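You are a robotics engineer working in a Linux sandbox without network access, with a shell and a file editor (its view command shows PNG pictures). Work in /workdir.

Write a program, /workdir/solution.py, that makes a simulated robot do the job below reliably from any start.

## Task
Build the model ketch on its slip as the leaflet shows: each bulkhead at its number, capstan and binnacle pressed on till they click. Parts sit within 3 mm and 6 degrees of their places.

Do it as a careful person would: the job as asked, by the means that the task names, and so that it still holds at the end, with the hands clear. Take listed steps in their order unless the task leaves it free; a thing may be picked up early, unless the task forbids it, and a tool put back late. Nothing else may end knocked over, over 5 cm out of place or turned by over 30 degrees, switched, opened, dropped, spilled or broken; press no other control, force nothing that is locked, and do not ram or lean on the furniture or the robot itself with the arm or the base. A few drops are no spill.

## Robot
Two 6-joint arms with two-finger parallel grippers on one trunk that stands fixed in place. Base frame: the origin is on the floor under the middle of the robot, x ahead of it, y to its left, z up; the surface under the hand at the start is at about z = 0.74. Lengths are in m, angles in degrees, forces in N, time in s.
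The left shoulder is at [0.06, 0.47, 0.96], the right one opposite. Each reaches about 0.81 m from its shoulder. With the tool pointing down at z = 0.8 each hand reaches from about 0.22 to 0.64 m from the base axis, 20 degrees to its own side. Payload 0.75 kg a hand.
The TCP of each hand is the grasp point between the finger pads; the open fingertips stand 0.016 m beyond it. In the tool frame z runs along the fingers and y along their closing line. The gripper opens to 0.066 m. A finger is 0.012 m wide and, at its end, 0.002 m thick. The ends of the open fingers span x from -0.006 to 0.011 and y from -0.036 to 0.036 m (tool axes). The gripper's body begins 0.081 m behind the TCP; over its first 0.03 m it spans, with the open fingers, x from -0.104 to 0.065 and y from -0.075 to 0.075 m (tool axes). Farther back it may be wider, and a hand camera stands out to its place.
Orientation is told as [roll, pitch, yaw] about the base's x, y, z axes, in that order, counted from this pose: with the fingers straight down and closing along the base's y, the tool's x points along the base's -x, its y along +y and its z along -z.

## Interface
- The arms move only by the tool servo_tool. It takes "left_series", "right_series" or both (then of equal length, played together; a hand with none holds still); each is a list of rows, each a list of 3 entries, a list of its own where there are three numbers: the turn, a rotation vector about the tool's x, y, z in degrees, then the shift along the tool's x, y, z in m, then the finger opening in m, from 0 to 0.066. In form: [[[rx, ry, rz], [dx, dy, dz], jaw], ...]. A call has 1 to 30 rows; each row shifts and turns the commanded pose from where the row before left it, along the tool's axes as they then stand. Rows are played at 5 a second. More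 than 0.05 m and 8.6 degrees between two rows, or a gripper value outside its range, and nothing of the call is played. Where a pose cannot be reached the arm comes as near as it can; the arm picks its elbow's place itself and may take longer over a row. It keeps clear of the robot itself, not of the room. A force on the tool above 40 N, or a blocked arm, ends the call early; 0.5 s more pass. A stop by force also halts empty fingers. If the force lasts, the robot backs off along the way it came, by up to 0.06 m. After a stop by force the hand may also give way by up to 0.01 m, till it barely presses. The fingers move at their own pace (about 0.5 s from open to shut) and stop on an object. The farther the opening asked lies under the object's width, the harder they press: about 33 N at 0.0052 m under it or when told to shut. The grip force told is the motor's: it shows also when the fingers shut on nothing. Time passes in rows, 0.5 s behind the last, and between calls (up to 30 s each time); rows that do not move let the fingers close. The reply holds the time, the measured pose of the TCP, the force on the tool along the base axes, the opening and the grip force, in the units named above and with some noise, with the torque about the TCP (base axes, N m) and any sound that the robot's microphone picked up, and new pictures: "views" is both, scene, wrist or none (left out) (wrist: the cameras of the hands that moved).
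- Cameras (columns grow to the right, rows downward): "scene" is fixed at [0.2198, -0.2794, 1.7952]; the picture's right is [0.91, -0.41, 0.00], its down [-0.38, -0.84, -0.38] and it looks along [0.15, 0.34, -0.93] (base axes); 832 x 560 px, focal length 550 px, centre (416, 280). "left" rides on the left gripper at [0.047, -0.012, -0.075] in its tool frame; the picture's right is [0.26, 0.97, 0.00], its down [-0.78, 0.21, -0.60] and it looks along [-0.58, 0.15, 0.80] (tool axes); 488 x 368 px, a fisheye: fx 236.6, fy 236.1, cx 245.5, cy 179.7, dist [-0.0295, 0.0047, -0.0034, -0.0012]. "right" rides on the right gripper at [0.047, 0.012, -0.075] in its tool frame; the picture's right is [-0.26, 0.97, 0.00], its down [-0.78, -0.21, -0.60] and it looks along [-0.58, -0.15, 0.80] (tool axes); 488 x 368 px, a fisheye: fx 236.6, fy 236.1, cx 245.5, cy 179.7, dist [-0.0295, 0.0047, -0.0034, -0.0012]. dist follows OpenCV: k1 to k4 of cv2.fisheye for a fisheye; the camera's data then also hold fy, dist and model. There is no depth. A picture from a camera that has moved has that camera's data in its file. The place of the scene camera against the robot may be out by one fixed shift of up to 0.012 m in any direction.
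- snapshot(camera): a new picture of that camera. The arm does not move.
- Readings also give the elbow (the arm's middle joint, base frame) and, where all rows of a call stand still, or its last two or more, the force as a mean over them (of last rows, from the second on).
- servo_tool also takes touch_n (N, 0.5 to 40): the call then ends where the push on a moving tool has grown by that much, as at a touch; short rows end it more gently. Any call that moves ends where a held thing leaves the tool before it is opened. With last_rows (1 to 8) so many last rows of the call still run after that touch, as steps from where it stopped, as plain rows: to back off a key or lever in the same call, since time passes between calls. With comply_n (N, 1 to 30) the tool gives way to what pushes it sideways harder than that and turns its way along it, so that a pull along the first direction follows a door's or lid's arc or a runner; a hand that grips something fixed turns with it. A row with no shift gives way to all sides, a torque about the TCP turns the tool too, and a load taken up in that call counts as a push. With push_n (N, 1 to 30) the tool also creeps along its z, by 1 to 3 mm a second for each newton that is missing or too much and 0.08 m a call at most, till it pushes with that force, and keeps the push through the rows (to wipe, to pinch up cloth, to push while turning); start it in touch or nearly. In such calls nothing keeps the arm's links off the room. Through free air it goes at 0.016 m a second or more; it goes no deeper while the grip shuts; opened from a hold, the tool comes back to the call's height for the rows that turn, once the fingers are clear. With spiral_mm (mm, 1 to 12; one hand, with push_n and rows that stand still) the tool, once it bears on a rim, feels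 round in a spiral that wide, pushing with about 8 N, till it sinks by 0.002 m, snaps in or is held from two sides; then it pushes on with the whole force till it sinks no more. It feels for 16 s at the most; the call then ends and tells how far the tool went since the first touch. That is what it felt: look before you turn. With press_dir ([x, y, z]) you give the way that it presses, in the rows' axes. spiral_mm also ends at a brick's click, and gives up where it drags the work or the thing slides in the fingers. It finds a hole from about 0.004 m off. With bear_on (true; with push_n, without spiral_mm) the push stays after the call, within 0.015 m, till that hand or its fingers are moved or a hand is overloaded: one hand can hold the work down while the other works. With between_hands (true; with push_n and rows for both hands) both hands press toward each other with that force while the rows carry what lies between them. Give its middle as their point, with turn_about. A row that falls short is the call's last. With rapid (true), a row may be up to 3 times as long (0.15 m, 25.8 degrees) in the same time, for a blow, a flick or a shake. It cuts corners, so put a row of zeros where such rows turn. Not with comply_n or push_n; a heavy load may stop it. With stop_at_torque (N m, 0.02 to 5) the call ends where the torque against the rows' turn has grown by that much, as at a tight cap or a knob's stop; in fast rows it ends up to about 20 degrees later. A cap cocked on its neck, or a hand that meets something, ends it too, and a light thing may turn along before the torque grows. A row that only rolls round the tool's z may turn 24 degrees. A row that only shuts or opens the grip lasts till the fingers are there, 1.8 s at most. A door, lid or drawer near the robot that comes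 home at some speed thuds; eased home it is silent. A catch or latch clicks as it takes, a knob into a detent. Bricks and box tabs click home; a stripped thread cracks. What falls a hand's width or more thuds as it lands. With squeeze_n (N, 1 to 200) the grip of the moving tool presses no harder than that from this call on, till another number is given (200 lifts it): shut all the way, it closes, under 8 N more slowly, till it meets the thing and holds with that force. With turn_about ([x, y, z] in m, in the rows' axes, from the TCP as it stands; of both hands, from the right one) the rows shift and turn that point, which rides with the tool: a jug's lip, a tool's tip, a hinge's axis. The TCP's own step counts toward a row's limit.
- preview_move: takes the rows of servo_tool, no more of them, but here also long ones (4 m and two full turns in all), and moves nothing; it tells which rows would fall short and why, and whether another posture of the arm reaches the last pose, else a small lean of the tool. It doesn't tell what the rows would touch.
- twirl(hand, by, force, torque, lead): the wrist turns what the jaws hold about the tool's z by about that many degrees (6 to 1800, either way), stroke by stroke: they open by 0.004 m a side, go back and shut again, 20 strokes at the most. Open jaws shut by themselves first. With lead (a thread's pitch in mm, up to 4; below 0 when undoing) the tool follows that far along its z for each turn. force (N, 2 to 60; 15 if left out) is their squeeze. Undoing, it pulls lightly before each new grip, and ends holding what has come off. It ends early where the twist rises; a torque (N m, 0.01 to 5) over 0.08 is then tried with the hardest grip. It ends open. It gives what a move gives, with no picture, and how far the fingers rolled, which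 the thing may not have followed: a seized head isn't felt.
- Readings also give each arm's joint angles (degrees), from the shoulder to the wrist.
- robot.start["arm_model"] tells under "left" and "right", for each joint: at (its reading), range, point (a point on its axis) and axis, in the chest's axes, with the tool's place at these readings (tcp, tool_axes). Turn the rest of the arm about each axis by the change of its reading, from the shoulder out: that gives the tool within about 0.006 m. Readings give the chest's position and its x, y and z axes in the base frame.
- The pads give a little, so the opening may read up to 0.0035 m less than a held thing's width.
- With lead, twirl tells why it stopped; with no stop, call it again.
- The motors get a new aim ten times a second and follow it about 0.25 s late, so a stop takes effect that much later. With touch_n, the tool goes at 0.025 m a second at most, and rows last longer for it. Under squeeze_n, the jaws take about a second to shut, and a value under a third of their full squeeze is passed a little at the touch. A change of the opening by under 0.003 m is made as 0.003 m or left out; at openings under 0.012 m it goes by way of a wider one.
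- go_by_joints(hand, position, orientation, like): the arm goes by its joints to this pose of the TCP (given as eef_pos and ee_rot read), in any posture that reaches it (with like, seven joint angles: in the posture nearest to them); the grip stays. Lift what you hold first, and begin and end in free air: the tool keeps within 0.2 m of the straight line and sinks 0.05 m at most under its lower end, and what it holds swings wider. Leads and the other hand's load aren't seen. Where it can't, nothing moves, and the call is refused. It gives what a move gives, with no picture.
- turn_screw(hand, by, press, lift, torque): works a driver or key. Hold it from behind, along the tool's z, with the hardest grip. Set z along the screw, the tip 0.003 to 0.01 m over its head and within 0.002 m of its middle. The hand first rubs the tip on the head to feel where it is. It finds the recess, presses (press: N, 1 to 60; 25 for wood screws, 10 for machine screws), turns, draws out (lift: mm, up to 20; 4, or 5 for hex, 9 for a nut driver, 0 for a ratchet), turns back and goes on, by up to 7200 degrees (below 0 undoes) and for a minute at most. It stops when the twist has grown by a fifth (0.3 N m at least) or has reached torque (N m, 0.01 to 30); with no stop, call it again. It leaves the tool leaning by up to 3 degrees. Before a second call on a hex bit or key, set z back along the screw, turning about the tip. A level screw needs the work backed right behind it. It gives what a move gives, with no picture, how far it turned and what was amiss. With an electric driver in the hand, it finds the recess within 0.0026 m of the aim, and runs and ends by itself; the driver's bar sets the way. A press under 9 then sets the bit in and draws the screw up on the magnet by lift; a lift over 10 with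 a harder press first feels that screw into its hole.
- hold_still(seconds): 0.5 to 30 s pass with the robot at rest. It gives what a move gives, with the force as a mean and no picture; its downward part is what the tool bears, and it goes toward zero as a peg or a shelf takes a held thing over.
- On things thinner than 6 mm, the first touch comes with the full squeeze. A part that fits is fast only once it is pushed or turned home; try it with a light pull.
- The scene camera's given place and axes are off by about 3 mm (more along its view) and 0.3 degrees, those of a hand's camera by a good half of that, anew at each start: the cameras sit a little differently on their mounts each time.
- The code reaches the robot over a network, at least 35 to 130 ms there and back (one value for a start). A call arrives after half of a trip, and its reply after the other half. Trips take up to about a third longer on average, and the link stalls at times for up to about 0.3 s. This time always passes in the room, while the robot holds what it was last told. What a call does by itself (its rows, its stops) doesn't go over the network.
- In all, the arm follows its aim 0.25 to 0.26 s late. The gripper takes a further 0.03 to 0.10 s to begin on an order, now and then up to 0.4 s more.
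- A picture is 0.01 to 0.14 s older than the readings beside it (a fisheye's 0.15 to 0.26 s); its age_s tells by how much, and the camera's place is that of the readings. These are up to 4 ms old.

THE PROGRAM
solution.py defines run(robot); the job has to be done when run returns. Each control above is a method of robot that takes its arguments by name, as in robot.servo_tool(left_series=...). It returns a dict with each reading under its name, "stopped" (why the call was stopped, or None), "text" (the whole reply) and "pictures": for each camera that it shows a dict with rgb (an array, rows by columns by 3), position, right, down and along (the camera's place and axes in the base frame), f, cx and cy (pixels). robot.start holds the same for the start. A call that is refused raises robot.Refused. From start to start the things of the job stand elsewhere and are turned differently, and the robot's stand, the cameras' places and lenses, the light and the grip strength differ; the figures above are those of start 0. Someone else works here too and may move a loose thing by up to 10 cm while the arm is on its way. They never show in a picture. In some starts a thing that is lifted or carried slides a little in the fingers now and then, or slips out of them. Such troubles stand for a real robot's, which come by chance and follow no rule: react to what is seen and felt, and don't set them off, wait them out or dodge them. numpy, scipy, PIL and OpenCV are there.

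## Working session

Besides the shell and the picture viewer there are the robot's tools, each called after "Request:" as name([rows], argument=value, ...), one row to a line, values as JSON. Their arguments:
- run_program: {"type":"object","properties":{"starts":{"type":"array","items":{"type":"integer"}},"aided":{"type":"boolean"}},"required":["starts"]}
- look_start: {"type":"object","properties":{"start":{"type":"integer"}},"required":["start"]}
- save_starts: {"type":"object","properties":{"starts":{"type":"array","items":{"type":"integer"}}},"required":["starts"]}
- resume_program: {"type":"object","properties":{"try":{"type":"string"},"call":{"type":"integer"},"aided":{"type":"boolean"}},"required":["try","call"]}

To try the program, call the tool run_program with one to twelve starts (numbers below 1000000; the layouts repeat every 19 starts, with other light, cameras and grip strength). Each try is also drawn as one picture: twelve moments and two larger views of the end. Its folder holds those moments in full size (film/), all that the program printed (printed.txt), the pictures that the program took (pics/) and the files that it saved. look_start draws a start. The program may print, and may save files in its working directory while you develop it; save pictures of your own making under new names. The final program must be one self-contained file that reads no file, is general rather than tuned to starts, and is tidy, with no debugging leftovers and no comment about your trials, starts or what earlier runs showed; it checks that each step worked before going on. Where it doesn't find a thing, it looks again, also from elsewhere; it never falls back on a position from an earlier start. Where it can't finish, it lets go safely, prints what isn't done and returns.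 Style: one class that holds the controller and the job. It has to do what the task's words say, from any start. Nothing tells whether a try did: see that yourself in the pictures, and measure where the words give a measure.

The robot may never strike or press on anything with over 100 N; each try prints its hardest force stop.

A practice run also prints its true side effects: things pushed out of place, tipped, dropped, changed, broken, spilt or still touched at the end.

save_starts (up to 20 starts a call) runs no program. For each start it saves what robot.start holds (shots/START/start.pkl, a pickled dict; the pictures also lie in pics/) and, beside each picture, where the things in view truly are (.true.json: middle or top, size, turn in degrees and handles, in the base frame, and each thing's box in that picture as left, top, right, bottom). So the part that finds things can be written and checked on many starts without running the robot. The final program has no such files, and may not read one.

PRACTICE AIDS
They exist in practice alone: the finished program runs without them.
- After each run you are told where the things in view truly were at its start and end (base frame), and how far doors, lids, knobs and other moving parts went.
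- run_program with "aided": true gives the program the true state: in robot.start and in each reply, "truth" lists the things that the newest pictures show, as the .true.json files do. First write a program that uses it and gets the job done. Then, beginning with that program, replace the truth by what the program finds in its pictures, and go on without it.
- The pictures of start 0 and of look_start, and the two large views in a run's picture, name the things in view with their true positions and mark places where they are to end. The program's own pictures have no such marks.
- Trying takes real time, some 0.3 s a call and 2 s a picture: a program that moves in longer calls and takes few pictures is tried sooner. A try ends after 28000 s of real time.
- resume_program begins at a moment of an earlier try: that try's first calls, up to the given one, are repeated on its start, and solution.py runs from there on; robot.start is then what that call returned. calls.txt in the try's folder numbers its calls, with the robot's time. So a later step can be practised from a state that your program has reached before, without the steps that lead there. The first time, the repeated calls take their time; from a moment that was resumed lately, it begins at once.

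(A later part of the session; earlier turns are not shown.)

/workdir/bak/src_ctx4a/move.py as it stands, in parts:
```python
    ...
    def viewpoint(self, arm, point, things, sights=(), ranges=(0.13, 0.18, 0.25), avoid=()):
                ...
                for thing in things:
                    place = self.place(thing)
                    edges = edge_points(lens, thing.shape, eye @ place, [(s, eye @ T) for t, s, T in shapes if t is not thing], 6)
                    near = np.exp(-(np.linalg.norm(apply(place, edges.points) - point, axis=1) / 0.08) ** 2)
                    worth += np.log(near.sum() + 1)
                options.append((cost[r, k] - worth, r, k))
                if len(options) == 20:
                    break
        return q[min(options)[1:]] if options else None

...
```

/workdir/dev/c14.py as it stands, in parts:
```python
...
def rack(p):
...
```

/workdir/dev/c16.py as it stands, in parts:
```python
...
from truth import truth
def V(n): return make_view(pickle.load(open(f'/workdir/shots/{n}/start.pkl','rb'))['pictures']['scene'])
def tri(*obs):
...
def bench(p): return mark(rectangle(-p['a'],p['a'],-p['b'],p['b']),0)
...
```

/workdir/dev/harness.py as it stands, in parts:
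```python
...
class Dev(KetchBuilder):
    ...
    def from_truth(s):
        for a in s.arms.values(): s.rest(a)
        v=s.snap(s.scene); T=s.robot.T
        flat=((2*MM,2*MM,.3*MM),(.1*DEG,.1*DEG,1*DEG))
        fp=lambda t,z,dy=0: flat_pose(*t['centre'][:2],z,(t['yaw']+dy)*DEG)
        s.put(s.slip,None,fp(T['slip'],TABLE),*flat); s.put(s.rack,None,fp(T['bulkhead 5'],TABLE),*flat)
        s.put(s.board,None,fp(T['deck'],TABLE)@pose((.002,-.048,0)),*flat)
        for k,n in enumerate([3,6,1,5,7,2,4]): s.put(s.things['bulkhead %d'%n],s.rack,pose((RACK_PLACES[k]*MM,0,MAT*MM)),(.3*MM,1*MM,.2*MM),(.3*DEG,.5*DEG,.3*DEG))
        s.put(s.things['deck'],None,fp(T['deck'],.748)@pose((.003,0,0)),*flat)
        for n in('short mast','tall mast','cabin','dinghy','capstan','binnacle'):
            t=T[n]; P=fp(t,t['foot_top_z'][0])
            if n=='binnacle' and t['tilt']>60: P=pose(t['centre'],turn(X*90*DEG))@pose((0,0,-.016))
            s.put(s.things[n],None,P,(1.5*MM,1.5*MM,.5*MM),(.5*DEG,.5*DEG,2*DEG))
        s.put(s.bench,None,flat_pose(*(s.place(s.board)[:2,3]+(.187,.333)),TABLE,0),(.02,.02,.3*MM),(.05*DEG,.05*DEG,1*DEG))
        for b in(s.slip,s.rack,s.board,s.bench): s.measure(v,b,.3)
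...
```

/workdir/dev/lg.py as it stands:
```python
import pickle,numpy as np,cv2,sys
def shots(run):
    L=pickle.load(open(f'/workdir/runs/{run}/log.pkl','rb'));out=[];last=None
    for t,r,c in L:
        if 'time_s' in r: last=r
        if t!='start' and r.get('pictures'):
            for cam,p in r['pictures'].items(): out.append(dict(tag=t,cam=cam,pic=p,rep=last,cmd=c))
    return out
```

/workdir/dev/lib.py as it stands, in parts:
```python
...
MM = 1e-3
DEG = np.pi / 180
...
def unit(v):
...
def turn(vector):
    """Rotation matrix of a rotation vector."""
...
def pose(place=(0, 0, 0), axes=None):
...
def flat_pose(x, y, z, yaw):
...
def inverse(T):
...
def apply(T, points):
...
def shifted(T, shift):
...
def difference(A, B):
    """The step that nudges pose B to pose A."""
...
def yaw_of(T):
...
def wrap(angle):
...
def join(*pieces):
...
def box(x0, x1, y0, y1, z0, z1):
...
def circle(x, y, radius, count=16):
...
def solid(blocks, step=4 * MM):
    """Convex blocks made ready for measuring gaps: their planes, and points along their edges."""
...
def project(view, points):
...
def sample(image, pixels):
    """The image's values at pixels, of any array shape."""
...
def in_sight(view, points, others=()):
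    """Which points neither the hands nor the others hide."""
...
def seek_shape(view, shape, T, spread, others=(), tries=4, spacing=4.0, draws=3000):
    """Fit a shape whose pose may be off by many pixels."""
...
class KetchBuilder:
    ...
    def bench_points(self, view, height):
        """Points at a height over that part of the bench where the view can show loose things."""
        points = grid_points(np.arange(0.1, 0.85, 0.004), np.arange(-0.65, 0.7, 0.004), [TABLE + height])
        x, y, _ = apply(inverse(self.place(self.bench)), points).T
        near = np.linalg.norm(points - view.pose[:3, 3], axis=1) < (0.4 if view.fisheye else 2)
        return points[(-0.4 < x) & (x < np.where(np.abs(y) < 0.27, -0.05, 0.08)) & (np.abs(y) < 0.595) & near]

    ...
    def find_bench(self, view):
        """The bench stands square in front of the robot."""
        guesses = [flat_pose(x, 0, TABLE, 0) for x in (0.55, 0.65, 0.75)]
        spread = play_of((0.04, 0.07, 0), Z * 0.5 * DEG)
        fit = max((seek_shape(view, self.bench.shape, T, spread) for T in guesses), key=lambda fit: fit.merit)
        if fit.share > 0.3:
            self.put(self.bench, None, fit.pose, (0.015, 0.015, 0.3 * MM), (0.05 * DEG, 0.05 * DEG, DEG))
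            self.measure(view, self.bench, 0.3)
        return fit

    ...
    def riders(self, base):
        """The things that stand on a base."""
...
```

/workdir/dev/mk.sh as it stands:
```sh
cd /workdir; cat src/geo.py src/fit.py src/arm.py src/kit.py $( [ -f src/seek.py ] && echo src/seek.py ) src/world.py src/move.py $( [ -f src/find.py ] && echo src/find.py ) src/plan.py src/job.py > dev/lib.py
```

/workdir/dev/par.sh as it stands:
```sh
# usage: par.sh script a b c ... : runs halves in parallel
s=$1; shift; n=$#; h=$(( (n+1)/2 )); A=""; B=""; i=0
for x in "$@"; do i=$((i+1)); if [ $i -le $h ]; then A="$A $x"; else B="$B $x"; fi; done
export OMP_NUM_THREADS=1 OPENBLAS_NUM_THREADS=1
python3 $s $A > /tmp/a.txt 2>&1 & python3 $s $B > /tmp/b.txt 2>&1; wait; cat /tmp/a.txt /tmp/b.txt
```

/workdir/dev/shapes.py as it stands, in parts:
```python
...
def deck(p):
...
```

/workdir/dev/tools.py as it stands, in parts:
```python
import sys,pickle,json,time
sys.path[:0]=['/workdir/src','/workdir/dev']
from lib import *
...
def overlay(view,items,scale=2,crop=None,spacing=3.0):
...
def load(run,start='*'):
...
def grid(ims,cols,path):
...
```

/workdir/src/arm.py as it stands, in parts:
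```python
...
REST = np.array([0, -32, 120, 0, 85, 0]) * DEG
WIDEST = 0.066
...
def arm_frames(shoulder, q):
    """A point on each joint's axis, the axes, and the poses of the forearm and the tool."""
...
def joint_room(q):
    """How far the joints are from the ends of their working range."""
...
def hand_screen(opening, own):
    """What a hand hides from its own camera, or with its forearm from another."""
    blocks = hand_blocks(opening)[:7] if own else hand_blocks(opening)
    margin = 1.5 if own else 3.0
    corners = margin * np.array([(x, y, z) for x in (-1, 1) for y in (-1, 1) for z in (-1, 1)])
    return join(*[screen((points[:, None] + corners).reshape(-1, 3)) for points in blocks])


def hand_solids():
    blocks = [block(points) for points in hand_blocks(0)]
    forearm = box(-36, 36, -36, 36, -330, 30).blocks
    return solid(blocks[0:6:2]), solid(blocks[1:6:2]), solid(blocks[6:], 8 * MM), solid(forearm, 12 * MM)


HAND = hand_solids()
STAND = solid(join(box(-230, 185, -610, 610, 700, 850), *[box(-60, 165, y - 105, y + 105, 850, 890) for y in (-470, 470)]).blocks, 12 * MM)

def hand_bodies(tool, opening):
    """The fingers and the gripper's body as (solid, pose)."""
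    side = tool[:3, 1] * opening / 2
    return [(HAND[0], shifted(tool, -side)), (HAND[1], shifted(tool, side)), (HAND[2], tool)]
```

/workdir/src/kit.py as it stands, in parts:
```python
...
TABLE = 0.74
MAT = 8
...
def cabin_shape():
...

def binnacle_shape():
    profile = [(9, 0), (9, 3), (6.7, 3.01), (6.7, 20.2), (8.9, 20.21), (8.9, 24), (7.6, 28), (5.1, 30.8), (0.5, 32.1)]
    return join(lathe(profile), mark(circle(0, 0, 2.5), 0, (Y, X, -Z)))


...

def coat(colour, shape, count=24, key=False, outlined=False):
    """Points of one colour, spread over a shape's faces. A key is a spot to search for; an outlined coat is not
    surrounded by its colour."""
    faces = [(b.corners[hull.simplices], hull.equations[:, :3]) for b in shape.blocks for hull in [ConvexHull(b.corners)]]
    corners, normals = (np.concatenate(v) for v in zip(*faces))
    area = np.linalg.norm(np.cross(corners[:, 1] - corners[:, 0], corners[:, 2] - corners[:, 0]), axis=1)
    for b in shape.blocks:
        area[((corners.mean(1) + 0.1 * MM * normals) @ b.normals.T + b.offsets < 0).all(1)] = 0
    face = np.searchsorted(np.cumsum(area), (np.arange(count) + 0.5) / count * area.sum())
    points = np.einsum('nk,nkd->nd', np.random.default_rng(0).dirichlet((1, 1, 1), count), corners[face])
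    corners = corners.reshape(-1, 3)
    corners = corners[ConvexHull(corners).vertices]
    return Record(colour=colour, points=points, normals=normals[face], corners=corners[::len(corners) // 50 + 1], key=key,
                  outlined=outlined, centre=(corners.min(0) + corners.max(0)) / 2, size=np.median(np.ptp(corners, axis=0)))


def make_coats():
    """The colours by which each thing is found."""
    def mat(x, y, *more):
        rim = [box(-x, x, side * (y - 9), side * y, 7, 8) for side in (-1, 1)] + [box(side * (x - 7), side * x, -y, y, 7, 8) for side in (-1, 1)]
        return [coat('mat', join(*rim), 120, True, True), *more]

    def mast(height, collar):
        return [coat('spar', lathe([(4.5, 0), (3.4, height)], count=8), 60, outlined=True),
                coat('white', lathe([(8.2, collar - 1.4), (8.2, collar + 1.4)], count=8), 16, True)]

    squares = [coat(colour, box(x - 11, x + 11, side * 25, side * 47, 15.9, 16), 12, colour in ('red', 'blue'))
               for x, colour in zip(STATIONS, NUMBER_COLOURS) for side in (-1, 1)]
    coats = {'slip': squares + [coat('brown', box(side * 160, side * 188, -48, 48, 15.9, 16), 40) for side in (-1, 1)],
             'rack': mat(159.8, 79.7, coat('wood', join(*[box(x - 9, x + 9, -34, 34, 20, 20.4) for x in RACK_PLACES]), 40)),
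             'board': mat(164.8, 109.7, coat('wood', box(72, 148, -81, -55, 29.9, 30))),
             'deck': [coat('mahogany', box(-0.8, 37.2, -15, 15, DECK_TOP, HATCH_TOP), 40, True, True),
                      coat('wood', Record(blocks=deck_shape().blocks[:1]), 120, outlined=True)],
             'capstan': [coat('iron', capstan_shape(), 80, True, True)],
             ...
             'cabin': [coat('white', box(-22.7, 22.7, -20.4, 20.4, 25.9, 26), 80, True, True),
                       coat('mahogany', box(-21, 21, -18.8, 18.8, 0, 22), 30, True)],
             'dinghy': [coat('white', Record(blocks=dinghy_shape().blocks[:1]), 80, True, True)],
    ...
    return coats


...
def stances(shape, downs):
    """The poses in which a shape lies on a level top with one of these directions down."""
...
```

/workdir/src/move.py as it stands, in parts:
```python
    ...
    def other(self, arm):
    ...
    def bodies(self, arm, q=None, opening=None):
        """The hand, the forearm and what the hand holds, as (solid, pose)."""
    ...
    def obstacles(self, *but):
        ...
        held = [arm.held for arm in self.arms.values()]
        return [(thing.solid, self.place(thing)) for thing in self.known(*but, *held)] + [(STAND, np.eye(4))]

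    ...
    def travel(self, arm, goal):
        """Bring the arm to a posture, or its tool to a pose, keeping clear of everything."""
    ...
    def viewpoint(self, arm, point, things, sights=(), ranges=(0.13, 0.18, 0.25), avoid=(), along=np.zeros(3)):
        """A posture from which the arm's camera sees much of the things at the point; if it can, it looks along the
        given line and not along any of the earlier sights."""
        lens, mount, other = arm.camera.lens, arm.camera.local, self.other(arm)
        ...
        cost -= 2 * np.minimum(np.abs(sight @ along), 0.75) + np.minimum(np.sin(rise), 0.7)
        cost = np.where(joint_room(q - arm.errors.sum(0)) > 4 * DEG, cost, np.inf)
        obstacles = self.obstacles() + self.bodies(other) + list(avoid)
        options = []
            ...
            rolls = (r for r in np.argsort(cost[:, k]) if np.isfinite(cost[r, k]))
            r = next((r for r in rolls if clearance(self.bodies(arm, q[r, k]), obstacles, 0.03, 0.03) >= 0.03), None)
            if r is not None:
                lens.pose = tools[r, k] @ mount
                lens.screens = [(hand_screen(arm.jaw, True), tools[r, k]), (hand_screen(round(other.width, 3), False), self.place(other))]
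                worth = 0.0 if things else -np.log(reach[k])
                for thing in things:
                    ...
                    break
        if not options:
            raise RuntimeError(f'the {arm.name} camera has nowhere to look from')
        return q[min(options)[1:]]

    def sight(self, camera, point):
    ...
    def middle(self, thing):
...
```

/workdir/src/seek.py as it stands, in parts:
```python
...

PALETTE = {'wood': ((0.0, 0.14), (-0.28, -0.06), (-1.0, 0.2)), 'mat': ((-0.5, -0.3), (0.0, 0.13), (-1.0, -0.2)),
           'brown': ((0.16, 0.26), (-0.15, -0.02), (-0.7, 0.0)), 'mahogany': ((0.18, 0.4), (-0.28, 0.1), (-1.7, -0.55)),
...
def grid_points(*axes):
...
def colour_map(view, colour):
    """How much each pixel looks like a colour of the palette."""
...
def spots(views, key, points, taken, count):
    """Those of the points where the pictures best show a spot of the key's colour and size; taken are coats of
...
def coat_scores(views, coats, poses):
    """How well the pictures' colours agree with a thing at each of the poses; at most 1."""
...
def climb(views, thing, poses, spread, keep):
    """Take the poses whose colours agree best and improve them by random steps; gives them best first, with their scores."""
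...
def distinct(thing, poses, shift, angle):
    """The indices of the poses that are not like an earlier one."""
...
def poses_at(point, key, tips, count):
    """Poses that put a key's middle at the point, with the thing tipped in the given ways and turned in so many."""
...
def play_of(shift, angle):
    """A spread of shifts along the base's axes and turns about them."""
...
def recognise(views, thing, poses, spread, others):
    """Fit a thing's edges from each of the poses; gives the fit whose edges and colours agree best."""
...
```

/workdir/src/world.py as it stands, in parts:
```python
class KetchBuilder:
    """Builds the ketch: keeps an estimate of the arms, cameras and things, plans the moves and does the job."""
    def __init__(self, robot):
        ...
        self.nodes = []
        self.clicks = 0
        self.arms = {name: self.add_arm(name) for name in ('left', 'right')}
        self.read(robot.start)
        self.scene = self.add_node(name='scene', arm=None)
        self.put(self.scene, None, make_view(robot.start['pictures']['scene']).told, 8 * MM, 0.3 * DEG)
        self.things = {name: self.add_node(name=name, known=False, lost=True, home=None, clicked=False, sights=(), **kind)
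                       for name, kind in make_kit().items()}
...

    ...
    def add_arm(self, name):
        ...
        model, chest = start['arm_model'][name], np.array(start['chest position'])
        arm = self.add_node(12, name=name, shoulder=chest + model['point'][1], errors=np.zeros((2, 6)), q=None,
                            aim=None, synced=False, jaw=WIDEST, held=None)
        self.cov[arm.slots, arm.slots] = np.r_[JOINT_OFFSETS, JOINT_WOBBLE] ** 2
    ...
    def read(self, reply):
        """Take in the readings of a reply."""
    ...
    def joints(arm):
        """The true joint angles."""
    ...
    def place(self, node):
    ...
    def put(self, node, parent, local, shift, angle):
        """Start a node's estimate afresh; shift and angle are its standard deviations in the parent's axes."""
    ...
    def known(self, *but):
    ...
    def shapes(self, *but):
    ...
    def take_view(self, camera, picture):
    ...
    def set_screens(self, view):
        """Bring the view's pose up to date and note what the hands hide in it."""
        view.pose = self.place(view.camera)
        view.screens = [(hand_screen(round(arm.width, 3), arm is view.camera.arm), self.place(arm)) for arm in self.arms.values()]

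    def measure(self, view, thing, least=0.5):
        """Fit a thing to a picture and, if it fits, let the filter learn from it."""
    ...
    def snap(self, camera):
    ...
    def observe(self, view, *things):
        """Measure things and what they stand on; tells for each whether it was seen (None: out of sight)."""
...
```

```bash
cd /workdir && cat > src/find.py <<'E'

    # ------------------------------------------------------------ finding things

    def overview(self, choice=0):
        """A picture of the scene camera with the arms swung out of its way; a later choice swings them elsewhere."""
        points = grid_points(np.arange(0.22, 0.65, 0.03), np.arange(-0.55, 0.6, 0.03), [TABLE])
        postures = [REST + np.r_[waist, 0, 0, 0, 0, 0] * DEG for waist in (0, -30, -60, -90)]
        eye = Record(pose=self.place(self.scene), screens=[])
        for arm in self.arms.values():
            free = [in_sight(eye, points, self.screens(arm, q)).mean() + 0.04 * q[0] for q in postures]
            q = postures[np.argsort(free)[-1 - choice]]
            if not arm.held and np.abs(self.joints(arm) - q).max() > 8 * DEG:
                self.travel(arm, q)
        self.views.append(self.snap(self.scene))
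        self.set_screens(self.views[-1])
        return self.views[-1]

    def look(self, point, things=(), sights=(), ranges=(0.15, 0.2), arms=None):
        """A picture of a place from the nearest free hand that can take one."""
        for arm in arms or sorted(self.arms.values(), key=lambda arm: np.linalg.norm(arm.shoulder - point)):
            q = None if arm.held else self.viewpoint(arm, point, things, sights, ranges)
            if q is not None:
                arm.jaw = WIDEST
                self.travel(arm, q)
                view = self.snap(arm.camera)
                view.sight = self.sight(arm.camera, point)
                view.seen = self.observe(view, *self.landmarks(point))
                return view
        raise RuntimeError('no camera has a place to look from')

    def landmarks(self, point):
        """The bases near a point, the nearest first."""
        bases = [(np.linalg.norm(self.middle(base) - point), base) for base in (self.slip, self.rack, self.board) if not base.lost]
        return [base for distance, base in sorted(bases, key=lambda pair: pair[0]) if distance < 0.33]

    def search_views(self, thing):
        """Pictures in which to search for a thing: those at hand, then new ones from more and more places."""
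        places = [self.middle(thing)] * thing.known
        yield from list(self.views)
        yield self.overview()
        if self.arms['left'].calibrated:
            for point in places + [np.array([0.4, y, TABLE]) for y in (-0.4, -0.15, 0.15, 0.4)]:
                yield self.look(np.r_[point[:2], TABLE + 0.03], ranges=(0.26, 0.32))
        yield self.overview(1)

    def find(self, thing):
        """Search for a thing until it is measured again."""
        locate = self.locate_bench if thing is self.bench else self.locate_part if thing.host else self.locate_base
        thing.refuted = []
        for view in self.search_views(thing):
            if locate(view, thing):
                return
        raise RuntimeError(f'the {thing.name} is nowhere to be seen')

    def locate_bench(self, view, bench):
        """The bench stands square in front of the robot."""
        spread = play_of((0.025, 0.07, 0), Z * 0.5 * DEG)
        fits = [seek_shape(view, bench.shape, flat_pose(x, 0.05, TABLE, 0), spread) for x in np.arange(0.55, 0.81, 0.05)]
        scores = coat_scores([view], bench.coats, np.array([fit.pose for fit in fits]))
        fit = fits[np.argmax(scores + [fit.merit for fit in fits])]
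        if fit.share > 0.3:
            self.put(bench, None, fit.pose, (0.015, 0.015, 0.3 * MM), (0.05 * DEG, 0.05 * DEG, DEG))
            self.measure(view, bench, 0.3)
        return not bench.lost

    def bench_points(self, view, height):
        """Points at a height over that part of the bench where the view can show loose things."""
        points = grid_points(np.arange(0.1, 0.85, 0.004), np.arange(-0.65, 0.7, 0.004), [TABLE + height])
        x, y, _ = apply(inverse(self.place(self.bench)), points).T
        near = np.linalg.norm(points - view.pose[:3, 3], axis=1) < (0.45 if view.fisheye else 2)
        return points[(-0.4 < x) & (x < np.where(np.abs(y) < 0.27, -0.05, 0.08)) & (np.abs(y) < 0.595) & near]

    def key_spots(self, views, thing, key, points, count):
        taken = [apply(self.place(other), c.corners) for other in self.known(thing, self.bench) if not other.lost
                 for c in other.coats if c.colour == key.colour]
        return spots(views, key, points, taken, count) if len(points) else []

    def level_pose(self, view, thing, height):
        """Where one picture shows a big thing that stands level at a height over the bench, or None."""
        poses = [T for key in thing.coats if key.key
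                 for point in self.key_spots([view], thing, key, self.bench_points(view, height + key.centre[2]),
                                             30 if key.size > 0.1 else 5)
                 for T in poses_at(point, key, [np.eye(3)], 36)]
        if not poses:
            return None
        flat, root = np.array([1, 1, 0]), self.root(thing)
        poses, _ = climb([view], thing, np.array(poses), play_of(flat * (4 * MM + 0.05 * thing.coats[0].size), Z * 4 * DEG), 24)
        poses = poses[distinct(thing, poses, 4 * MM, 4 * DEG)[:8]]
        fit = recognise([view], thing, poses, play_of(flat * 4 * MM + Z * 2 * MM, Z * 3 * DEG), self.shapes(root, *self.riders(root)))
        return fit.pose if fit.share > 0.45 and fit.score > 0.4 else None

    def locate_base(self, view, base):
        """A slip that is hidden under its deck is found by the deck. A rack keeps its way round."""
        guide = self.deck if self.deck.parent is base else base
        offset = inverse(self.place(base)) @ self.place(guide)
        T = self.level_pose(view, guide, offset[2, 3])
        if T is None:
            return False
        T = T @ inverse(offset)
        yaw = yaw_of(T) + np.pi * (base is self.rack and T[:3, 0] @ base.local[:3, 0] < 0)
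        self.put(base, None, flat_pose(*T[:2, 3], TABLE, yaw), (0.015, 0.015, 0.3 * MM), (0.1 * DEG, 0.1 * DEG, 2 * DEG))
        self.observe(view, guide)
        return not self.arms['left'].calibrated or self.verify(guide)

    def guess_usual(self, view, part):
        """Suppose a part to be in its store, in its seat or lying level, if the picture suggests it."""
        base = self.things[part.store[0]] if part.store else None
        others = [other.local[:3, 3] for other in self.known(part) if other.parent is base and not other.lost]
        places = [(base, pose(place)) for place in np.multiply(part.store[1] if base else (), MM)
                  if not any(np.linalg.norm(place - other) < 0.01 for other in others)]
        host = self.things[part.host]
        places += [(host, part.seat)] * (self.slip is self.root(host) and part.touched)
        if places:
            scores = coat_scores([view], part.coats, np.array([self.place(parent) @ local for parent, local in places]))
            if scores.max() > 0.15:
                self.put(part, *places[scores.argmax()], (0.6 * MM, 1.5 * MM, 0.5 * MM + 4 * MM * part.touched), DEG)
                return True
        T = self.level_pose(view, part, MAT * MM) if part is self.deck else None
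        if T is not None:
            self.put(part, None, T, (0.01, 0.01, 3 * MM), 1.5 * DEG)
            self.measure(view, part)
        return T is not None

    def verify(self, thing):
        """Measure a thing from two sides; it counts as lost unless it shows."""
        sights, seen = [], []
        for _ in range(2):
            view = self.look(self.middle(thing), [thing], sights)
            sights.append(view.sight)
            seen.append(self.shows(view, thing))
        thing.lost = seen.count(True) <= seen.count(False)
        return not thing.lost

    def shows(self, view, thing):
        """Whether a picture shows a thing's edges and colours where it is supposed to be (None: out of sight)."""
        seen = self.observe(view, thing)[thing.name]
        return seen and bool(thing.host is None or coat_scores([view], thing.coats, self.place(thing)[None])[0] > 0.15)

    def likely_places(self, view, part):
        """Where a picture suggests that a part lies, as (score, key, pose), the likeliest first."""
        found, others = [], self.shapes(part)
        for key in (key for key in part.coats if key.key):
            for point in self.key_spots([view], part, key, self.bench_points(view, 0.018), 10):
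                poses = np.array(poses_at(point, key, part.stances[:, :3, :3], 16))
                poses, scores = climb([view], part, poses, play_of((3 * MM, 3 * MM, 0), Z * 10 * DEG), 4)
                around = sample(colour_map(view, key.colour), project(view, point + np.c_[circle(0, 0, 1.2 * key.size + 0.015), [0] * 16]))
                covered = not in_sight(view, np.array([[*point[:2], TABLE + 0.01]]), others)[0]
                found.append((scores[0] - around.mean() - 0.2 * covered, key, poses[0]))
        return sorted(found, key=lambda entry: -entry[0])

    def locate_part(self, view, part):
        if self.guess_usual(view, part) and self.verify(part):
            return True
        for score, key, T in self.likely_places(view, part)[:3]:
            point = apply(T, key.centre)
            if score > 0.2 and not any(np.linalg.norm(point - other) < 0.015 for other in part.refuted):
                part.refuted.append(point)
                if self.examine(view, part, key, T):
                    return True
        part.known = False
        return False

    def examine(self, first, part, key, T):
        """Look from two sides at what a first picture suggested, and fit the part there in any attitude."""
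        point, views = apply(T, key.centre), []
        back = unit(first.pose[:3, 3] - point)
        around = grid_points(*[np.arange(-0.018, 0.019, 0.003)] * 2, [0])
        for heights in (np.arange(-0.018, 0.13, 0.003), np.arange(-0.018, 0.019, 0.003)):
            self.put(part, None, shifted(T, point - apply(T, key.centre)), 0.01, 10 * DEG)
            part.lost = True
            views.append(self.look(point, [part], [view.sight for view in views]))
            points = (point + around[:, None] + np.outer(heights, back / back[2])).reshape(-1, 3)
            found = self.key_spots([first, *views][-2:], part, key, points[points[:, 2] > TABLE], 1)
            if not found:
                return False
            point = found[0]
        fit = any_attitude(views, part, key, point, self.shapes(part))
        if fit.share > 0.5 and fit.score > 0.35:
            self.put(part, None, fit.pose, 2 * MM, 4 * DEG)
            part.lost = not self.measure(views[1], part, 0.4).good
        return not part.lost

    def survey(self):
        """Find everything, and calibrate each arm by looking at the two bases nearest to it."""
        bases = [self.slip, self.rack, self.board]
        for base in [self.bench] + bases:
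            self.find(base)
        for part in self.parts:
            self.guess_usual(self.views[-1], part)
        for arm in self.arms.values():
            for base in sorted(bases, key=lambda base: np.linalg.norm(self.middle(base) - arm.shoulder))[1::-1]:
                sights = []
                for _ in range(2):
                    view = self.look(self.middle(base), [base], sights, (0.2, 0.26), [arm])
                    self.observe(view, *self.riders(base))
                    sights.append(view.sight)
                    self.views.append(view)
            arm.calibrated = True
        for part in self.parts:
            if part.lost:
                self.find(part)

    @staticmethod
    def root(thing):
        """What a thing stands on in the end, short of the bench."""
        while thing.parent is not None and not hasattr(thing.parent, 'shoulder'):
            thing = thing.parent
        return thing
E
python3 - <<'E'
def sub(p,*pairs):
    s=open(p).read()
    for a,b in zip(pairs[::2],pairs[1::2]):
        assert s.count(a)==1,(p,a,s.count(a)); s=s.replace(a,b)
    open(p,'w').write(s)
open('/workdir/dev/ed.py','w').write('''def sub(p,*pairs):
    p='/workdir/src/'+p if '/' not in p else p
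    s=open(p).read()
    for a,b in zip(pairs[::2],pairs[1::2]):
        assert s.count(a)==1,(p,a,s.count(a)); s=s.replace(a,b)
    open(p,'w').write(s)
def cut(p,start,end,new):
    """replace from start (inclusive) up to end (exclusive; None = end of file)"""
    p='/workdir/src/'+p if '/' not in p else p
    s=open(p).read(); assert s.count(start)==1,(p,start,s.count(start)); i=s.index(start); j=len(s) if end is None else s.index(end,i+1)
    open(p,'w').write(s[:i]+new+s[j:])
''')
sub('src/seek.py',"PALETTE = {'wood':","PALETTE = {'bench': ((-0.05, 0.05), (-0.07, 0.07), (-0.7, 0.3)),\n           'wood':")
open('src/seek.py','a').write('''

def any_attitude(views, thing, key, point, others):
    """Fit a thing whose key is at the point, however it is turned."""
    if len(thing.turns) > 2:
        tips = [turn(X * angle * DEG) for angle in range(0, 181, 30)]
    else:
        downs = [down for down in grid_points(*[(-1, 0, 1)] * 3) if 0 < np.abs(down).sum() < 3]
        tips = [Rotation.align_vectors([-Z], [down])[0].as_matrix() for down in downs]
    poses, _ = climb(views, thing, np.array(poses_at(point, key, tips, 16)), play_of(2 * MM, 0), 300)
    poses = poses[distinct(thing, poses, 1, 20 * DEG)[:48]]
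    if thing.solid.radius > 0.036:
        poses, _ = climb(views, thing, poses, play_of(2 * MM, 8 * DEG), 24)
    return recognise(views, thing, poses, play_of(3 * MM, 15 * DEG), others)
''')
sub('src/kit.py',"    coats = {'slip': squares +","""    coats = {'bench': [coat('bench', box(-395, -380, -596, 596, -1, 0), 120)],
             'slip': squares +""",
"coat('wood', box(72, 148, -81, -55, 29.9, 30))),","coat('wood', box(72, 148, -81, -55, 29.9, 30)), coat('mat', box(-150, 60, -75, -25, 7.9, 8), 60)),",
"box(-21, 21, -18.8, 18.8, 0, 22), 30, True)]","box(-21, 21, -18.8, 18.8, 0, 22), 30, True, True)]")
sub('src/arm.py',"""    forearm = box(-36, 36, -36, 36, -330, 30).blocks
""","","solid(forearm, 12 * MM)","solid(FOREARM.blocks, 12 * MM)","HAND = hand_solids()","FOREARM = box(-36, 36, -36, 36, -330, 30)\nHAND = hand_solids()",
'''"""What a hand hides from its own camera, or with its forearm from another."""''','''"""What a hand hides from its own camera, or from another."""''',
"\n\ndef hand_bodies","UNSEEN = solid(box(150, 1000, -800, 800, 700, 950).blocks, 0.05)\n\n\ndef hand_bodies")
sub('src/world.py',"        self.clicks = 0\n","        self.views = []\n        self.clicks = 0\n",
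"home=None, clicked=False, sights=(), **kind)","touched=False, clicked=False, sights=(), tries=0, **kind)",
"aim=None, synced=False, jaw=WIDEST, held=None)","aim=None, synced=False, jaw=WIDEST, held=None, calibrated=False)",
"""        view.screens = [(hand_screen(round(arm.width, 3), arm is view.camera.arm), self.place(arm)) for arm in self.arms.values()]
""","""        view.screens = [screen for arm in self.arms.values() for screen in self.screens(arm, own=arm is view.camera.arm)]

    def screens(self, arm, q=None, own=False):
        frames = arm_frames(arm.shoulder, self.joints(arm) if q is None else q)
        return [(hand_screen(round(arm.width, 3), own), frames.tool)] + [(FOREARM, frames.forearm)] * (not own)
""")
sub('src/move.py',"""        return [(thing.solid, self.place(thing)) for thing in self.known(*but, *held)] + [(STAND, np.eye(4))]""",
"""        fixed = [STAND] + [UNSEEN] * (not self.board.known)
        return [(thing.solid, self.place(thing)) for thing in self.known(*but, *held)] + [(body, np.eye(4)) for body in fixed]""",
"""        cost = np.where(joint_room(q - arm.errors.sum(0)) > 4 * DEG, cost, np.inf)
""","""        fresh = (sight @ np.reshape(sights, (-1, 3)).T < 0.88).all(1)
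        cost = np.where((joint_room(q - arm.errors.sum(0)) > 4 * DEG) & fresh, cost, np.inf)
""",
"(hand_screen(arm.jaw, True), tools[r, k]), (hand_screen(round(other.width, 3), False), self.place(other))]","(hand_screen(WIDEST, True), tools[r, k]), *self.screens(other)]",
"self.bodies(arm, q[r, k]), obstacles","self.bodies(arm, q[r, k], WIDEST), obstacles",
"""        if not options:
            raise RuntimeError(f'the {arm.name} camera has nowhere to look from')
        return q[min(options)[1:]]""","""        return q[min(options)[1:]] if options else None""",
"""given line and not along any of the earlier sights.""","""given line and far from the earlier sights. None if there is no such posture.""")
E
sh dev/mk.sh
cat > dev/t1.py <<'E'
import sys; sys.path[:0]=['/workdir/dev']
from tools import *
class R: Refused=KeyError
for n in map(int,sys.argv[1:]):
    R.start=pickle.load(open(f'/workdir/shots/{n}/start.pkl','rb')); K=KetchBuilder(R); t=time.time(); S=load(16,n)[0]; T=S.truth
    v=K.take_view(K.scene,R.start['pictures']['scene']|(dict(rgb=S.rgb) if n!=19 else {})); out=[]
    for a in K.arms.values(): a.q=REST if n!=19 else a.q
    K.set_screens(v); B=flat_pose(*T['deck']['centre'][:2],0,T['deck']['yaw']*DEG)@pose((.002,-.048,0))
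    K.locate_bench(v,K.bench); out.append('bench %s'%(((K.place(K.bench)[:2,3]-B[:2,3]-(.187,.333))/MM).round()))
    for name,tn,off in(('slip','slip',(0,0)),('rack','bulkhead 5',(0,0)),('board','deck',(.002,-.048))):
        f=K.locate_base(v,K.things[name])
        G=flat_pose(*T[tn]['centre'][:2],0,T[tn]['yaw']*DEG)@pose((*off,0)); d=difference(K.place(K.things[name]),G)
        out.append('%s%s %.0fmm %.0fd'%('' if f else '!',name[:4],np.linalg.norm(d[:2])/MM,abs(wrap(d[5]*(2 if name=='rack' else 1)))/DEG))
    t1=time.time()-t
    out.append(''.join('-' if not K.guess_usual(v,p) else 'k' if np.linalg.norm(K.place(p)[:2,3]-T[p.name]['centre'][:2])<.015 else 'X' for p in K.parts))
    for name in('capstan','binnacle','cabin','dinghy'):
        F=K.likely_places(v,K.things[name]); e=[np.linalg.norm(apply(P,K.things[name].solid.centre)[:2]-T[name]['centre'][:2]) if name in T else 1 for s,_,P in F]
        k=next((i for i,x in enumerate(e) if x<.025),None)
        out.append('%s#%s %.0f/%.0f'%(name[:3],k,F[k][0]*100 if k is not None else 0,100*max([s[0] for s,x in zip(F,e) if x>.025]+[0])))
        if k is not None: K.put(K.things[name],None,F[k][2],.001,.01)
    print(n,'|'.join(out),'%.0f+%.0fs'%(t1,time.time()-t-t1),flush=True)
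E
sh dev/par.sh dev/t1.py 1 2 3 5 6 8 10 11 13 14 16 19
```

```text
1 bench [-15.  -6.]|slip 7mm 0d|rack 54mm 1d|boar 16mm 0d|kkkXkkkk----XX|cap#0 74/54|bin#0 71/67|cab#0 54/53|din#0 88/40 6+1s
2 bench [-5.  4.]|slip 5mm 0d|rack 3mm 1d|boar 6mm 0d|kkkkkkkk----kk|cap#0 79/40|bin#0 85/66|cab#0 45/35|din#0 75/43 4+1s
3 bench [ -3. -12.]|slip 3mm 0d|rack 2mm 0d|boar 9mm 0d|kkkkkkkk----kk|cap#0 75/39|bin#0 71/67|cab#0 41/40|din#0 89/36 4+1s
5 bench [-2. -3.]|slip 4mm 0d|!rack 709mm 14d|boar 2mm 0d|-------k----kk|cap#0 78/42|bin#1 83/84|cab#0 48/45|din#0 94/60 5+1s
6 bench [2. 8.]|slip 3mm 0d|!rack 614mm 0d|boar 7mm 180d|-------k------|cap#0 84/38|bin#8 51/73|cab#0 58/41|din#0 80/46 5+1s
8 bench [0. 0.]|slip 1mm 0d|rack 3mm 1d|boar 6mm 0d|kkkkkkkk----kk|cap#0 78/53|bin#0 78/64|cab#0 60/43|din#0 94/43 5+1s
10 bench [-8. 18.]|slip 2mm 0d|!rack 684mm 4d|boar 2mm 0d|-------k----kk|cap#0 90/36|bin#1 84/89|cab#1 47/53|din#0 92/45 6+1s
11 bench [-2.  5.]|slip 5mm 0d|rack 11mm 0d|boar 13mm 0d|kkkkkkkk----kk|cap#0 63/52|bin#0 78/67|cab#4 39/53|din#0 86/38 5+1s
13 bench [ 13. -33.]|slip 10mm 0d|!rack 669mm 18d|boar 9mm 0d|-------k----kk|cap#0 81/50|bin#2 64/81|cab#0 60/48|din#0 94/45 5+1s
14 bench [3. 9.]|slip 2mm 0d|!rack 594mm 0d|boar 9mm 0d|-------k----kk|cap#0 80/34|bin#1 74/80|cab#1 45/45|din#0 91/42 5+1s
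16 bench [-12.   4.]|slip 11mm 1d|!rack 664mm 10d|boar 14mm 0d|-------k----kk|cap#0 73/40|bin#2 75/78|cab#0 48/46|din#0 93/39 5+1s
19 bench [-6. -7.]|!slip 560mm 87d|!rack 642mm 4d|boar 11mm 0d|-------k----kk|cap#0 82/56|bin#4 74/84|cab#0 68/39|din#0 51/49 6+1s
```

```bash
cd /workdir && python3 - <<'E'
import sys; sys.path[:0]=['dev']
from ed import *
cut('find.py',"    def level_pose","    def locate_base",'''    def level_pose(self, view, thing, height):
        """Where one picture shows a big thing that stands level at a height over the bench, or None."""
        seeds = [np.array(poses_at(point, key, [np.eye(3)], 36)) for key in thing.coats if key.key
                 for point in self.key_spots([view], thing, key, self.bench_points(view, height + key.centre[2]),
                                             40 if key.size > 0.1 else 6)]
        if not seeds:
            return None
        poses = np.array([poses[coat_scores([view], thing.coats, poses).argmax()] for poses in seeds])
        poses, _ = climb([view], thing, poses, play_of((0.012, 0.012, 0), Z * 4 * DEG), len(poses))
        poses = poses[distinct(thing, poses, 0.02, 8 * DEG)[:6]]
        poses = poses if thing.twin is None else np.r_[poses, poses[:3] @ thing.twin]
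        others = self.shapes(self.root(thing), *self.riders(self.root(thing)))
        fits = [seek_shape(view, thing.shape, T, play_of((0.012, 0.012, 2 * MM), Z * 2.5 * DEG), others, 2) for T in poses]
        scores = coat_scores([view], thing.coats, np.array([fit.pose for fit in fits]))
        best = np.argmax(scores + [fit.merit for fit in fits])
        return fits[best].pose if fits[best].share > 0.45 and scores[best] > 0.4 else None

''')
sub('find.py',"""                around = sample(colour_map(view, key.colour), project(view, point + np.c_[circle(0, 0, 1.2 * key.size + 0.015), [0] * 16]))
""","""                ring = project(view, point + np.c_[circle(0, 0, 0.7 * key.size + 0.012), np.zeros(16)])
                plain = np.max([sample(colour_map(view, colour), ring) for colour in ('bench', 'wood', 'mat')], 0).mean()
""","scores[0] - around.mean() - 0.2 * covered","scores[0] * (0.4 + 0.6 * plain) - 0.15 * covered")
sub('kit.py',"def coat(colour, shape, count=24, key=False, outlined=False):","def coat(colour, shape, count=24, key=False, outlined=False, cover=()):",
"""spread over a shape's faces. A key is a spot to search for; an outlined coat is not
    surrounded by its colour.""","""spread over those faces of a shape that no block covers. A key is a spot to search for;
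    an outlined coat is not surrounded by its colour.""",
"    for b in shape.blocks:\n        area[","    for b in [*shape.blocks, *cover]:\n        area[",
"box(-21, 21, -18.8, 18.8, 0, 22), 30, True, True)]","box(-21, 21, -18.8, 18.8, 0, 22.6), 40, True, True, cabin_shape().blocks[1:])]")
E
sh dev/mk.sh; sh dev/par.sh dev/t1.py 1 2 3 5 6 8 10 11 13 14 16 19
```

```text
1 bench [-15.  -6.]|slip 7mm 0d|rack 12mm 1d|boar 12mm 0d|kkkkkkkk----kk|cap#0 73/50|bin#1 62/68|cab#0 76/55|din#0 89/37 6+1s
2 bench [-5.  4.]|slip 5mm 0d|rack 4mm 1d|boar 6mm 0d|kkkkkkkk----kk|cap#0 79/32|bin#0 80/67|cab#0 66/51|din#0 79/34 5+1s
3 bench [ -3. -12.]|slip 3mm 0d|rack 2mm 0d|boar 9mm 0d|kkkkkkkk----kk|cap#0 74/32|bin#0 71/66|cab#0 49/47|din#0 92/30 5+1s
5 bench [-2. -3.]|slip 3mm 0d|!rack 709mm 14d|boar 2mm 0d|-------k----kk|cap#0 77/34|bin#0 83/67|cab#0 52/45|din#0 94/43 5+1s
6 bench [2. 8.]|slip 3mm 0d|rack 4mm 1d|boar 8mm 0d|kkkkkkkk----kk|cap#0 83/30|bin#6 46/63|cab#0 74/46|din#0 81/38 5+1s
8 bench [0. 0.]|slip 1mm 0d|rack 4mm 1d|boar 5mm 0d|kkkkkkkk----kk|cap#0 79/53|bin#0 78/58|cab#0 85/48|din#0 94/34 6+1s
10 bench [-8. 18.]|slip 2mm 0d|rack 7mm 1d|boar 3mm 0d|kkkkkkkk----kk|cap#0 89/27|bin#0 84/64|cab#0 54/44|din#0 92/32 6+2s
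11 bench [-2.  5.]|slip 5mm 0d|rack 3mm 0d|boar 10mm 0d|kkkkkkkk----kk|cap#0 62/55|bin#0 76/57|cab#2 50/54|din#0 84/27 5+1s
13 bench [ 13. -33.]|slip 10mm 0d|!rack 669mm 18d|boar 9mm 0d|-------k----kk|cap#0 82/37|bin#1 59/62|cab#0 79/46|din#0 97/40 5+1s
14 bench [3. 9.]|slip 2mm 0d|rack 4mm 0d|boar 9mm 0d|kkkkkkkk----kk|cap#0 82/29|bin#0 72/64|cab#0 65/52|din#0 95/34 5+1s
16 bench [-12.   4.]|slip 11mm 1d|rack 10mm 0d|boar 14mm 0d|kkkkkkkk----kk|cap#0 73/33|bin#0 75/64|cab#0 63/60|din#0 92/28 6+1s
19 bench [-6. -7.]|!slip 560mm 87d|!rack 642mm 4d|boar 11mm 0d|-------k----kk|cap#0 82/42|bin#0 67/62|cab#0 77/33|din#1 42/43 5+1s
```

```bash
cd /workdir && cat > /tmp/d.py <<'E'
import sys; sys.path[:0]=['/workdir/dev']
from tools import *
import lib
class R: Refused=KeyError
ims=[]
for n in (5,13,6):
    R.start=pickle.load(open(f'/workdir/shots/{n}/start.pkl','rb')); K=KetchBuilder(R); S=load(16,n)[0]; T=S.truth
    v=K.take_view(K.scene,R.start['pictures']['scene']|dict(rgb=S.rgb))
    for a in K.arms.values(): a.q=REST
    K.set_screens(v); K.locate_bench(v,K.bench); K.locate_base(v,K.slip)
    G=flat_pose(*T['bulkhead 5']['centre'][:2],TABLE,T['bulkhead 5']['yaw']*DEG)
    f=seek_shape(v,K.rack.shape,G,play_of((0.012, 0.012, 2 * MM), Z * 2.5 * DEG),(),2); print(n,f.share,f.merit,coat_scores([v],K.rack.coats,f.pose[None]),difference(f.pose,G)[:3]/MM)
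    im=overlay(v,[(K.rack.shape,f.pose)],1)
    for p in K.key_spots([v],K.rack,K.rack.coats[0],K.bench_points(v,.008),40): cv2.circle(im,tuple(project(v,p).astype(int)),2,(0,0,255),-1)
    ims.append(im)
    if n==6:
        c=project(v,np.array(T['binnacle']['centre'])).astype(int); ims.append(cv2.resize(v.rgb[c[1]-50:c[1]+50,c[0]-70:c[0]+70,::-1],None,fx=5.5,fy=5.5,interpolation=cv2.INTER_CUBIC))
grid(ims,2,'v/a.png')
E
python3 /tmp/d.py
```

```text
5 0.5943273208182341 0.5738332752727778 [0.582] [ 6.402 -7.518 -0.249]
13 0.8105287283125329 0.7751344607006319 [0.631] [-10.604  -8.518  -0.828]
6 0.7138964636595526 0.6913048034171617 [0.646] [-3.473  0.078 -1.181]
```

View /workdir/v/a.png

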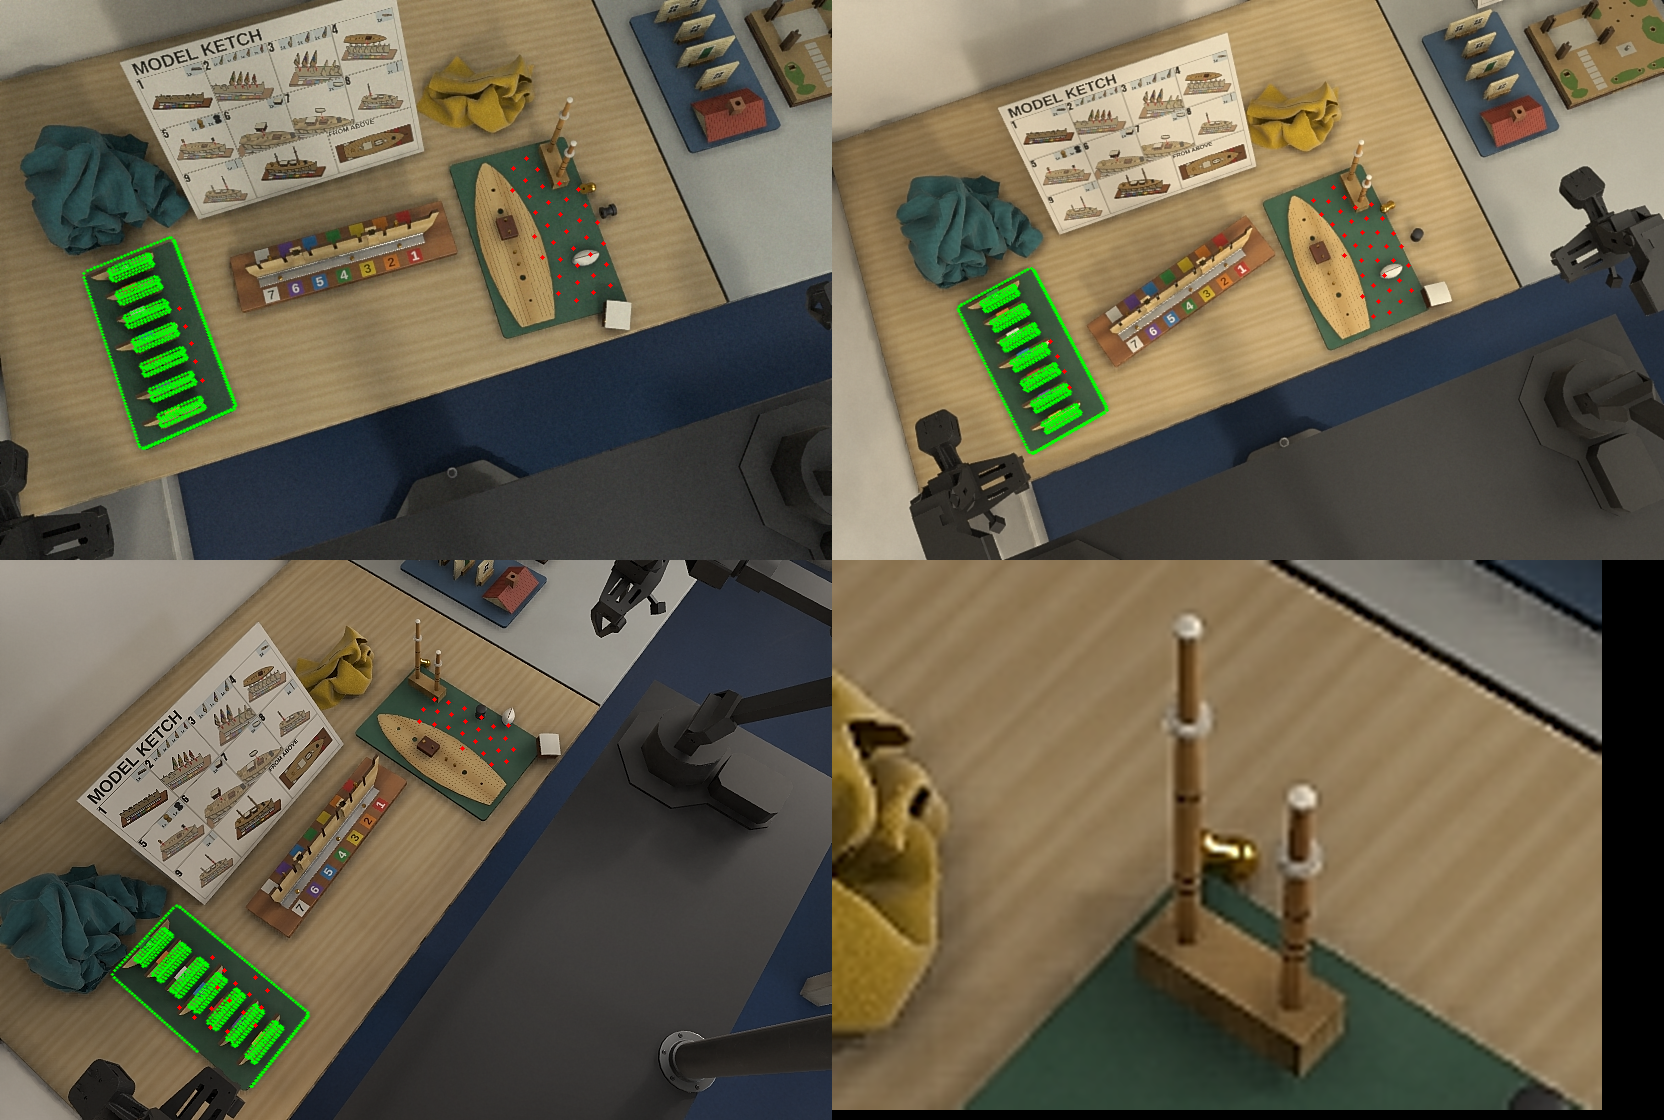

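```bash
cd /workdir && python3 - <<'E'
import sys; sys.path[:0]=['dev']
from ed import *
sub('find.py',"40 if key.size > 0.1 else 6)]","90 if key.size > 0.1 else 6)]","bases = [self.slip, self.rack, self.board]","bases = [self.slip, self.board, self.rack]",
"""                ring = project(view, point + np.c_[circle(0, 0, 0.7 * key.size + 0.012), np.zeros(16)])
                plain = np.max([sample(colour_map(view, colour), ring) for colour in ('bench', 'wood', 'mat')], 0).mean()
""","""                around = project(view, point + grid_points(*[np.linspace(-1, 1, 12) * (key.size + 0.025)] * 2, [0]))
                clutter = np.max([sample(colour_map(view, colour), around) for colour in (key.colour, 'yellow')], 0).mean()
""","scores[0] * (0.4 + 0.6 * plain) - 0.15 * covered","scores[0] - 1.5 * max(clutter - (key.size / (key.size + 0.025)) ** 2 / 4, 0) - 0.15 * covered")
sub('/workdir/dev/t1.py',"('rack','bulkhead 5',(0,0)),('board','deck',(.002,-.048))","('board','deck',(.002,-.048)),('rack','bulkhead 5',(0,0))")
E
sh dev/mk.sh; sh dev/par.sh dev/t1.py 1 2 3 5 6 8 10 11 13 14 16 19
```

```text
1 bench [-15.  -6.]|slip 7mm 0d|boar 10mm 0d|rack 9mm 1d|kkkkkkkk----kk|cap#0 76/36|bin#0 69/67|cab#0 71/63|din#0 83/43 7+1s
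2 bench [-5.  4.]|slip 5mm 0d|boar 6mm 0d|rack 5mm 1d|kkkkkkkk----kk|cap#0 79/41|bin#0 83/68|cab#0 59/48|din#0 67/47 6+1s
3 bench [ -3. -12.]|slip 3mm 0d|boar 9mm 0d|rack 2mm 0d|kkkkkkkk----kk|cap#0 75/38|bin#1 71/71|cab#6 33/53|din#0 86/39 6+1s
5 bench [-2. -3.]|slip 3mm 0d|boar 2mm 0d|rack 8mm 1d|kkkkkkkk----kk|cap#0 76/43|bin#0 83/71|cab#1 55/56|din#0 92/48 7+2s
6 bench [2. 8.]|slip 3mm 0d|boar 8mm 0d|rack 4mm 1d|kkkkkkkk----kk|cap#0 85/34|bin#8 49/68|cab#0 82/46|din#0 75/45 6+2s
8 bench [0. 0.]|slip 1mm 0d|boar 5mm 0d|rack 4mm 1d|kkkkkkkk----kk|cap#0 78/48|bin#0 80/66|cab#0 83/48|din#0 90/47 7+2s
10 bench [-8. 18.]|slip 2mm 0d|boar 3mm 0d|rack 7mm 1d|kkkkkkkk----kk|cap#0 88/39|bin#0 82/71|cab#2 49/62|din#0 86/45 7+2s
11 bench [-2.  5.]|slip 5mm 0d|boar 9mm 0d|rack 3mm 0d|kkkkkkkk----kk|cap#0 60/55|bin#0 74/71|cab#0 51/49|din#0 85/41 7+2s
13 bench [ 13. -33.]|slip 10mm 0d|boar 9mm 0d|rack 14mm 1d|kkkkkkkk----kk|cap#0 83/43|bin#2 64/66|cab#0 72/48|din#0 92/44 7+2s
14 bench [3. 9.]|slip 2mm 0d|boar 9mm 0d|rack 5mm 0d|kkkkkkkk----kk|cap#0 80/38|bin#0 74/65|cab#0 67/53|din#0 91/45 6+2s
16 bench [-12.   4.]|slip 11mm 1d|boar 14mm 0d|rack 11mm 0d|kkkkkkkk----kk|cap#0 73/45|bin#0 75/67|cab#0 63/54|din#0 91/45 6+2s
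19 bench [-6. -7.]|!slip 560mm 87d|boar 11mm 0d|!rack 642mm 4d|-------k----kk|cap#0 79/48|bin#0 74/72|cab#0 84/36|din#1 41/51 5+1s
```

```bash
cd /workdir && cat > /tmp/d.py <<'E'
import sys; sys.path[:0]=['/workdir/dev']
from tools import *
class R: Refused=KeyError
ims=[]
for n,name in ((3,'cabin'),(10,'cabin'),(13,'binnacle'),(6,'binnacle')):
    R.start=pickle.load(open(f'/workdir/shots/{n}/start.pkl','rb')); K=KetchBuilder(R); S=load(16,n)[0]; T=S.truth
    v=K.take_view(K.scene,R.start['pictures']['scene']|dict(rgb=S.rgb))
    for a in K.arms.values(): a.q=REST
    K.set_screens(v); K.locate_bench(v,K.bench)
    for b in (K.slip,K.board,K.rack): K.locate_base(v,b)
    for p in K.parts: K.guess_usual(v,p)
    p=K.things[name]; F=K.likely_places(v,p)
    for s,key,P in [(0,p.coats[0],pose(T[name]['centre'])@pose(-p.coats[0].centre))]+F[:5]:
        c=project(v,apply(P,key.centre)); g=grid_points(np.arange(-24,24,.25),np.arange(-24,24,.25))[:,::-1]+c
        a=sample(v.rgb[:,:,::-1].copy(),g).reshape(192,192,3); b=(sample(colour_map(v,key.colour),g).reshape(192,192,1)*255).astype(np.uint8).repeat(3,2)
        im=np.vstack([a,b]); cv2.putText(im,'%s %.2f'%(key.colour,s),(2,14),0,.5,(0,0,255),1); ims.append(im)
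    print(n,sample(v.tones,project(v,np.array([T[name]['centre']])+(0,0,.01))))
grid(ims,12,'v/a.png')
E
python3 /tmp/d.py
```

```text
3 [[-0.107  0.195  0.394]]
10 [[-0.107  0.2    0.396]]
13 [[ 0.029  0.046 -0.209]]
6 [[-0.01   0.003  0.032]]
```

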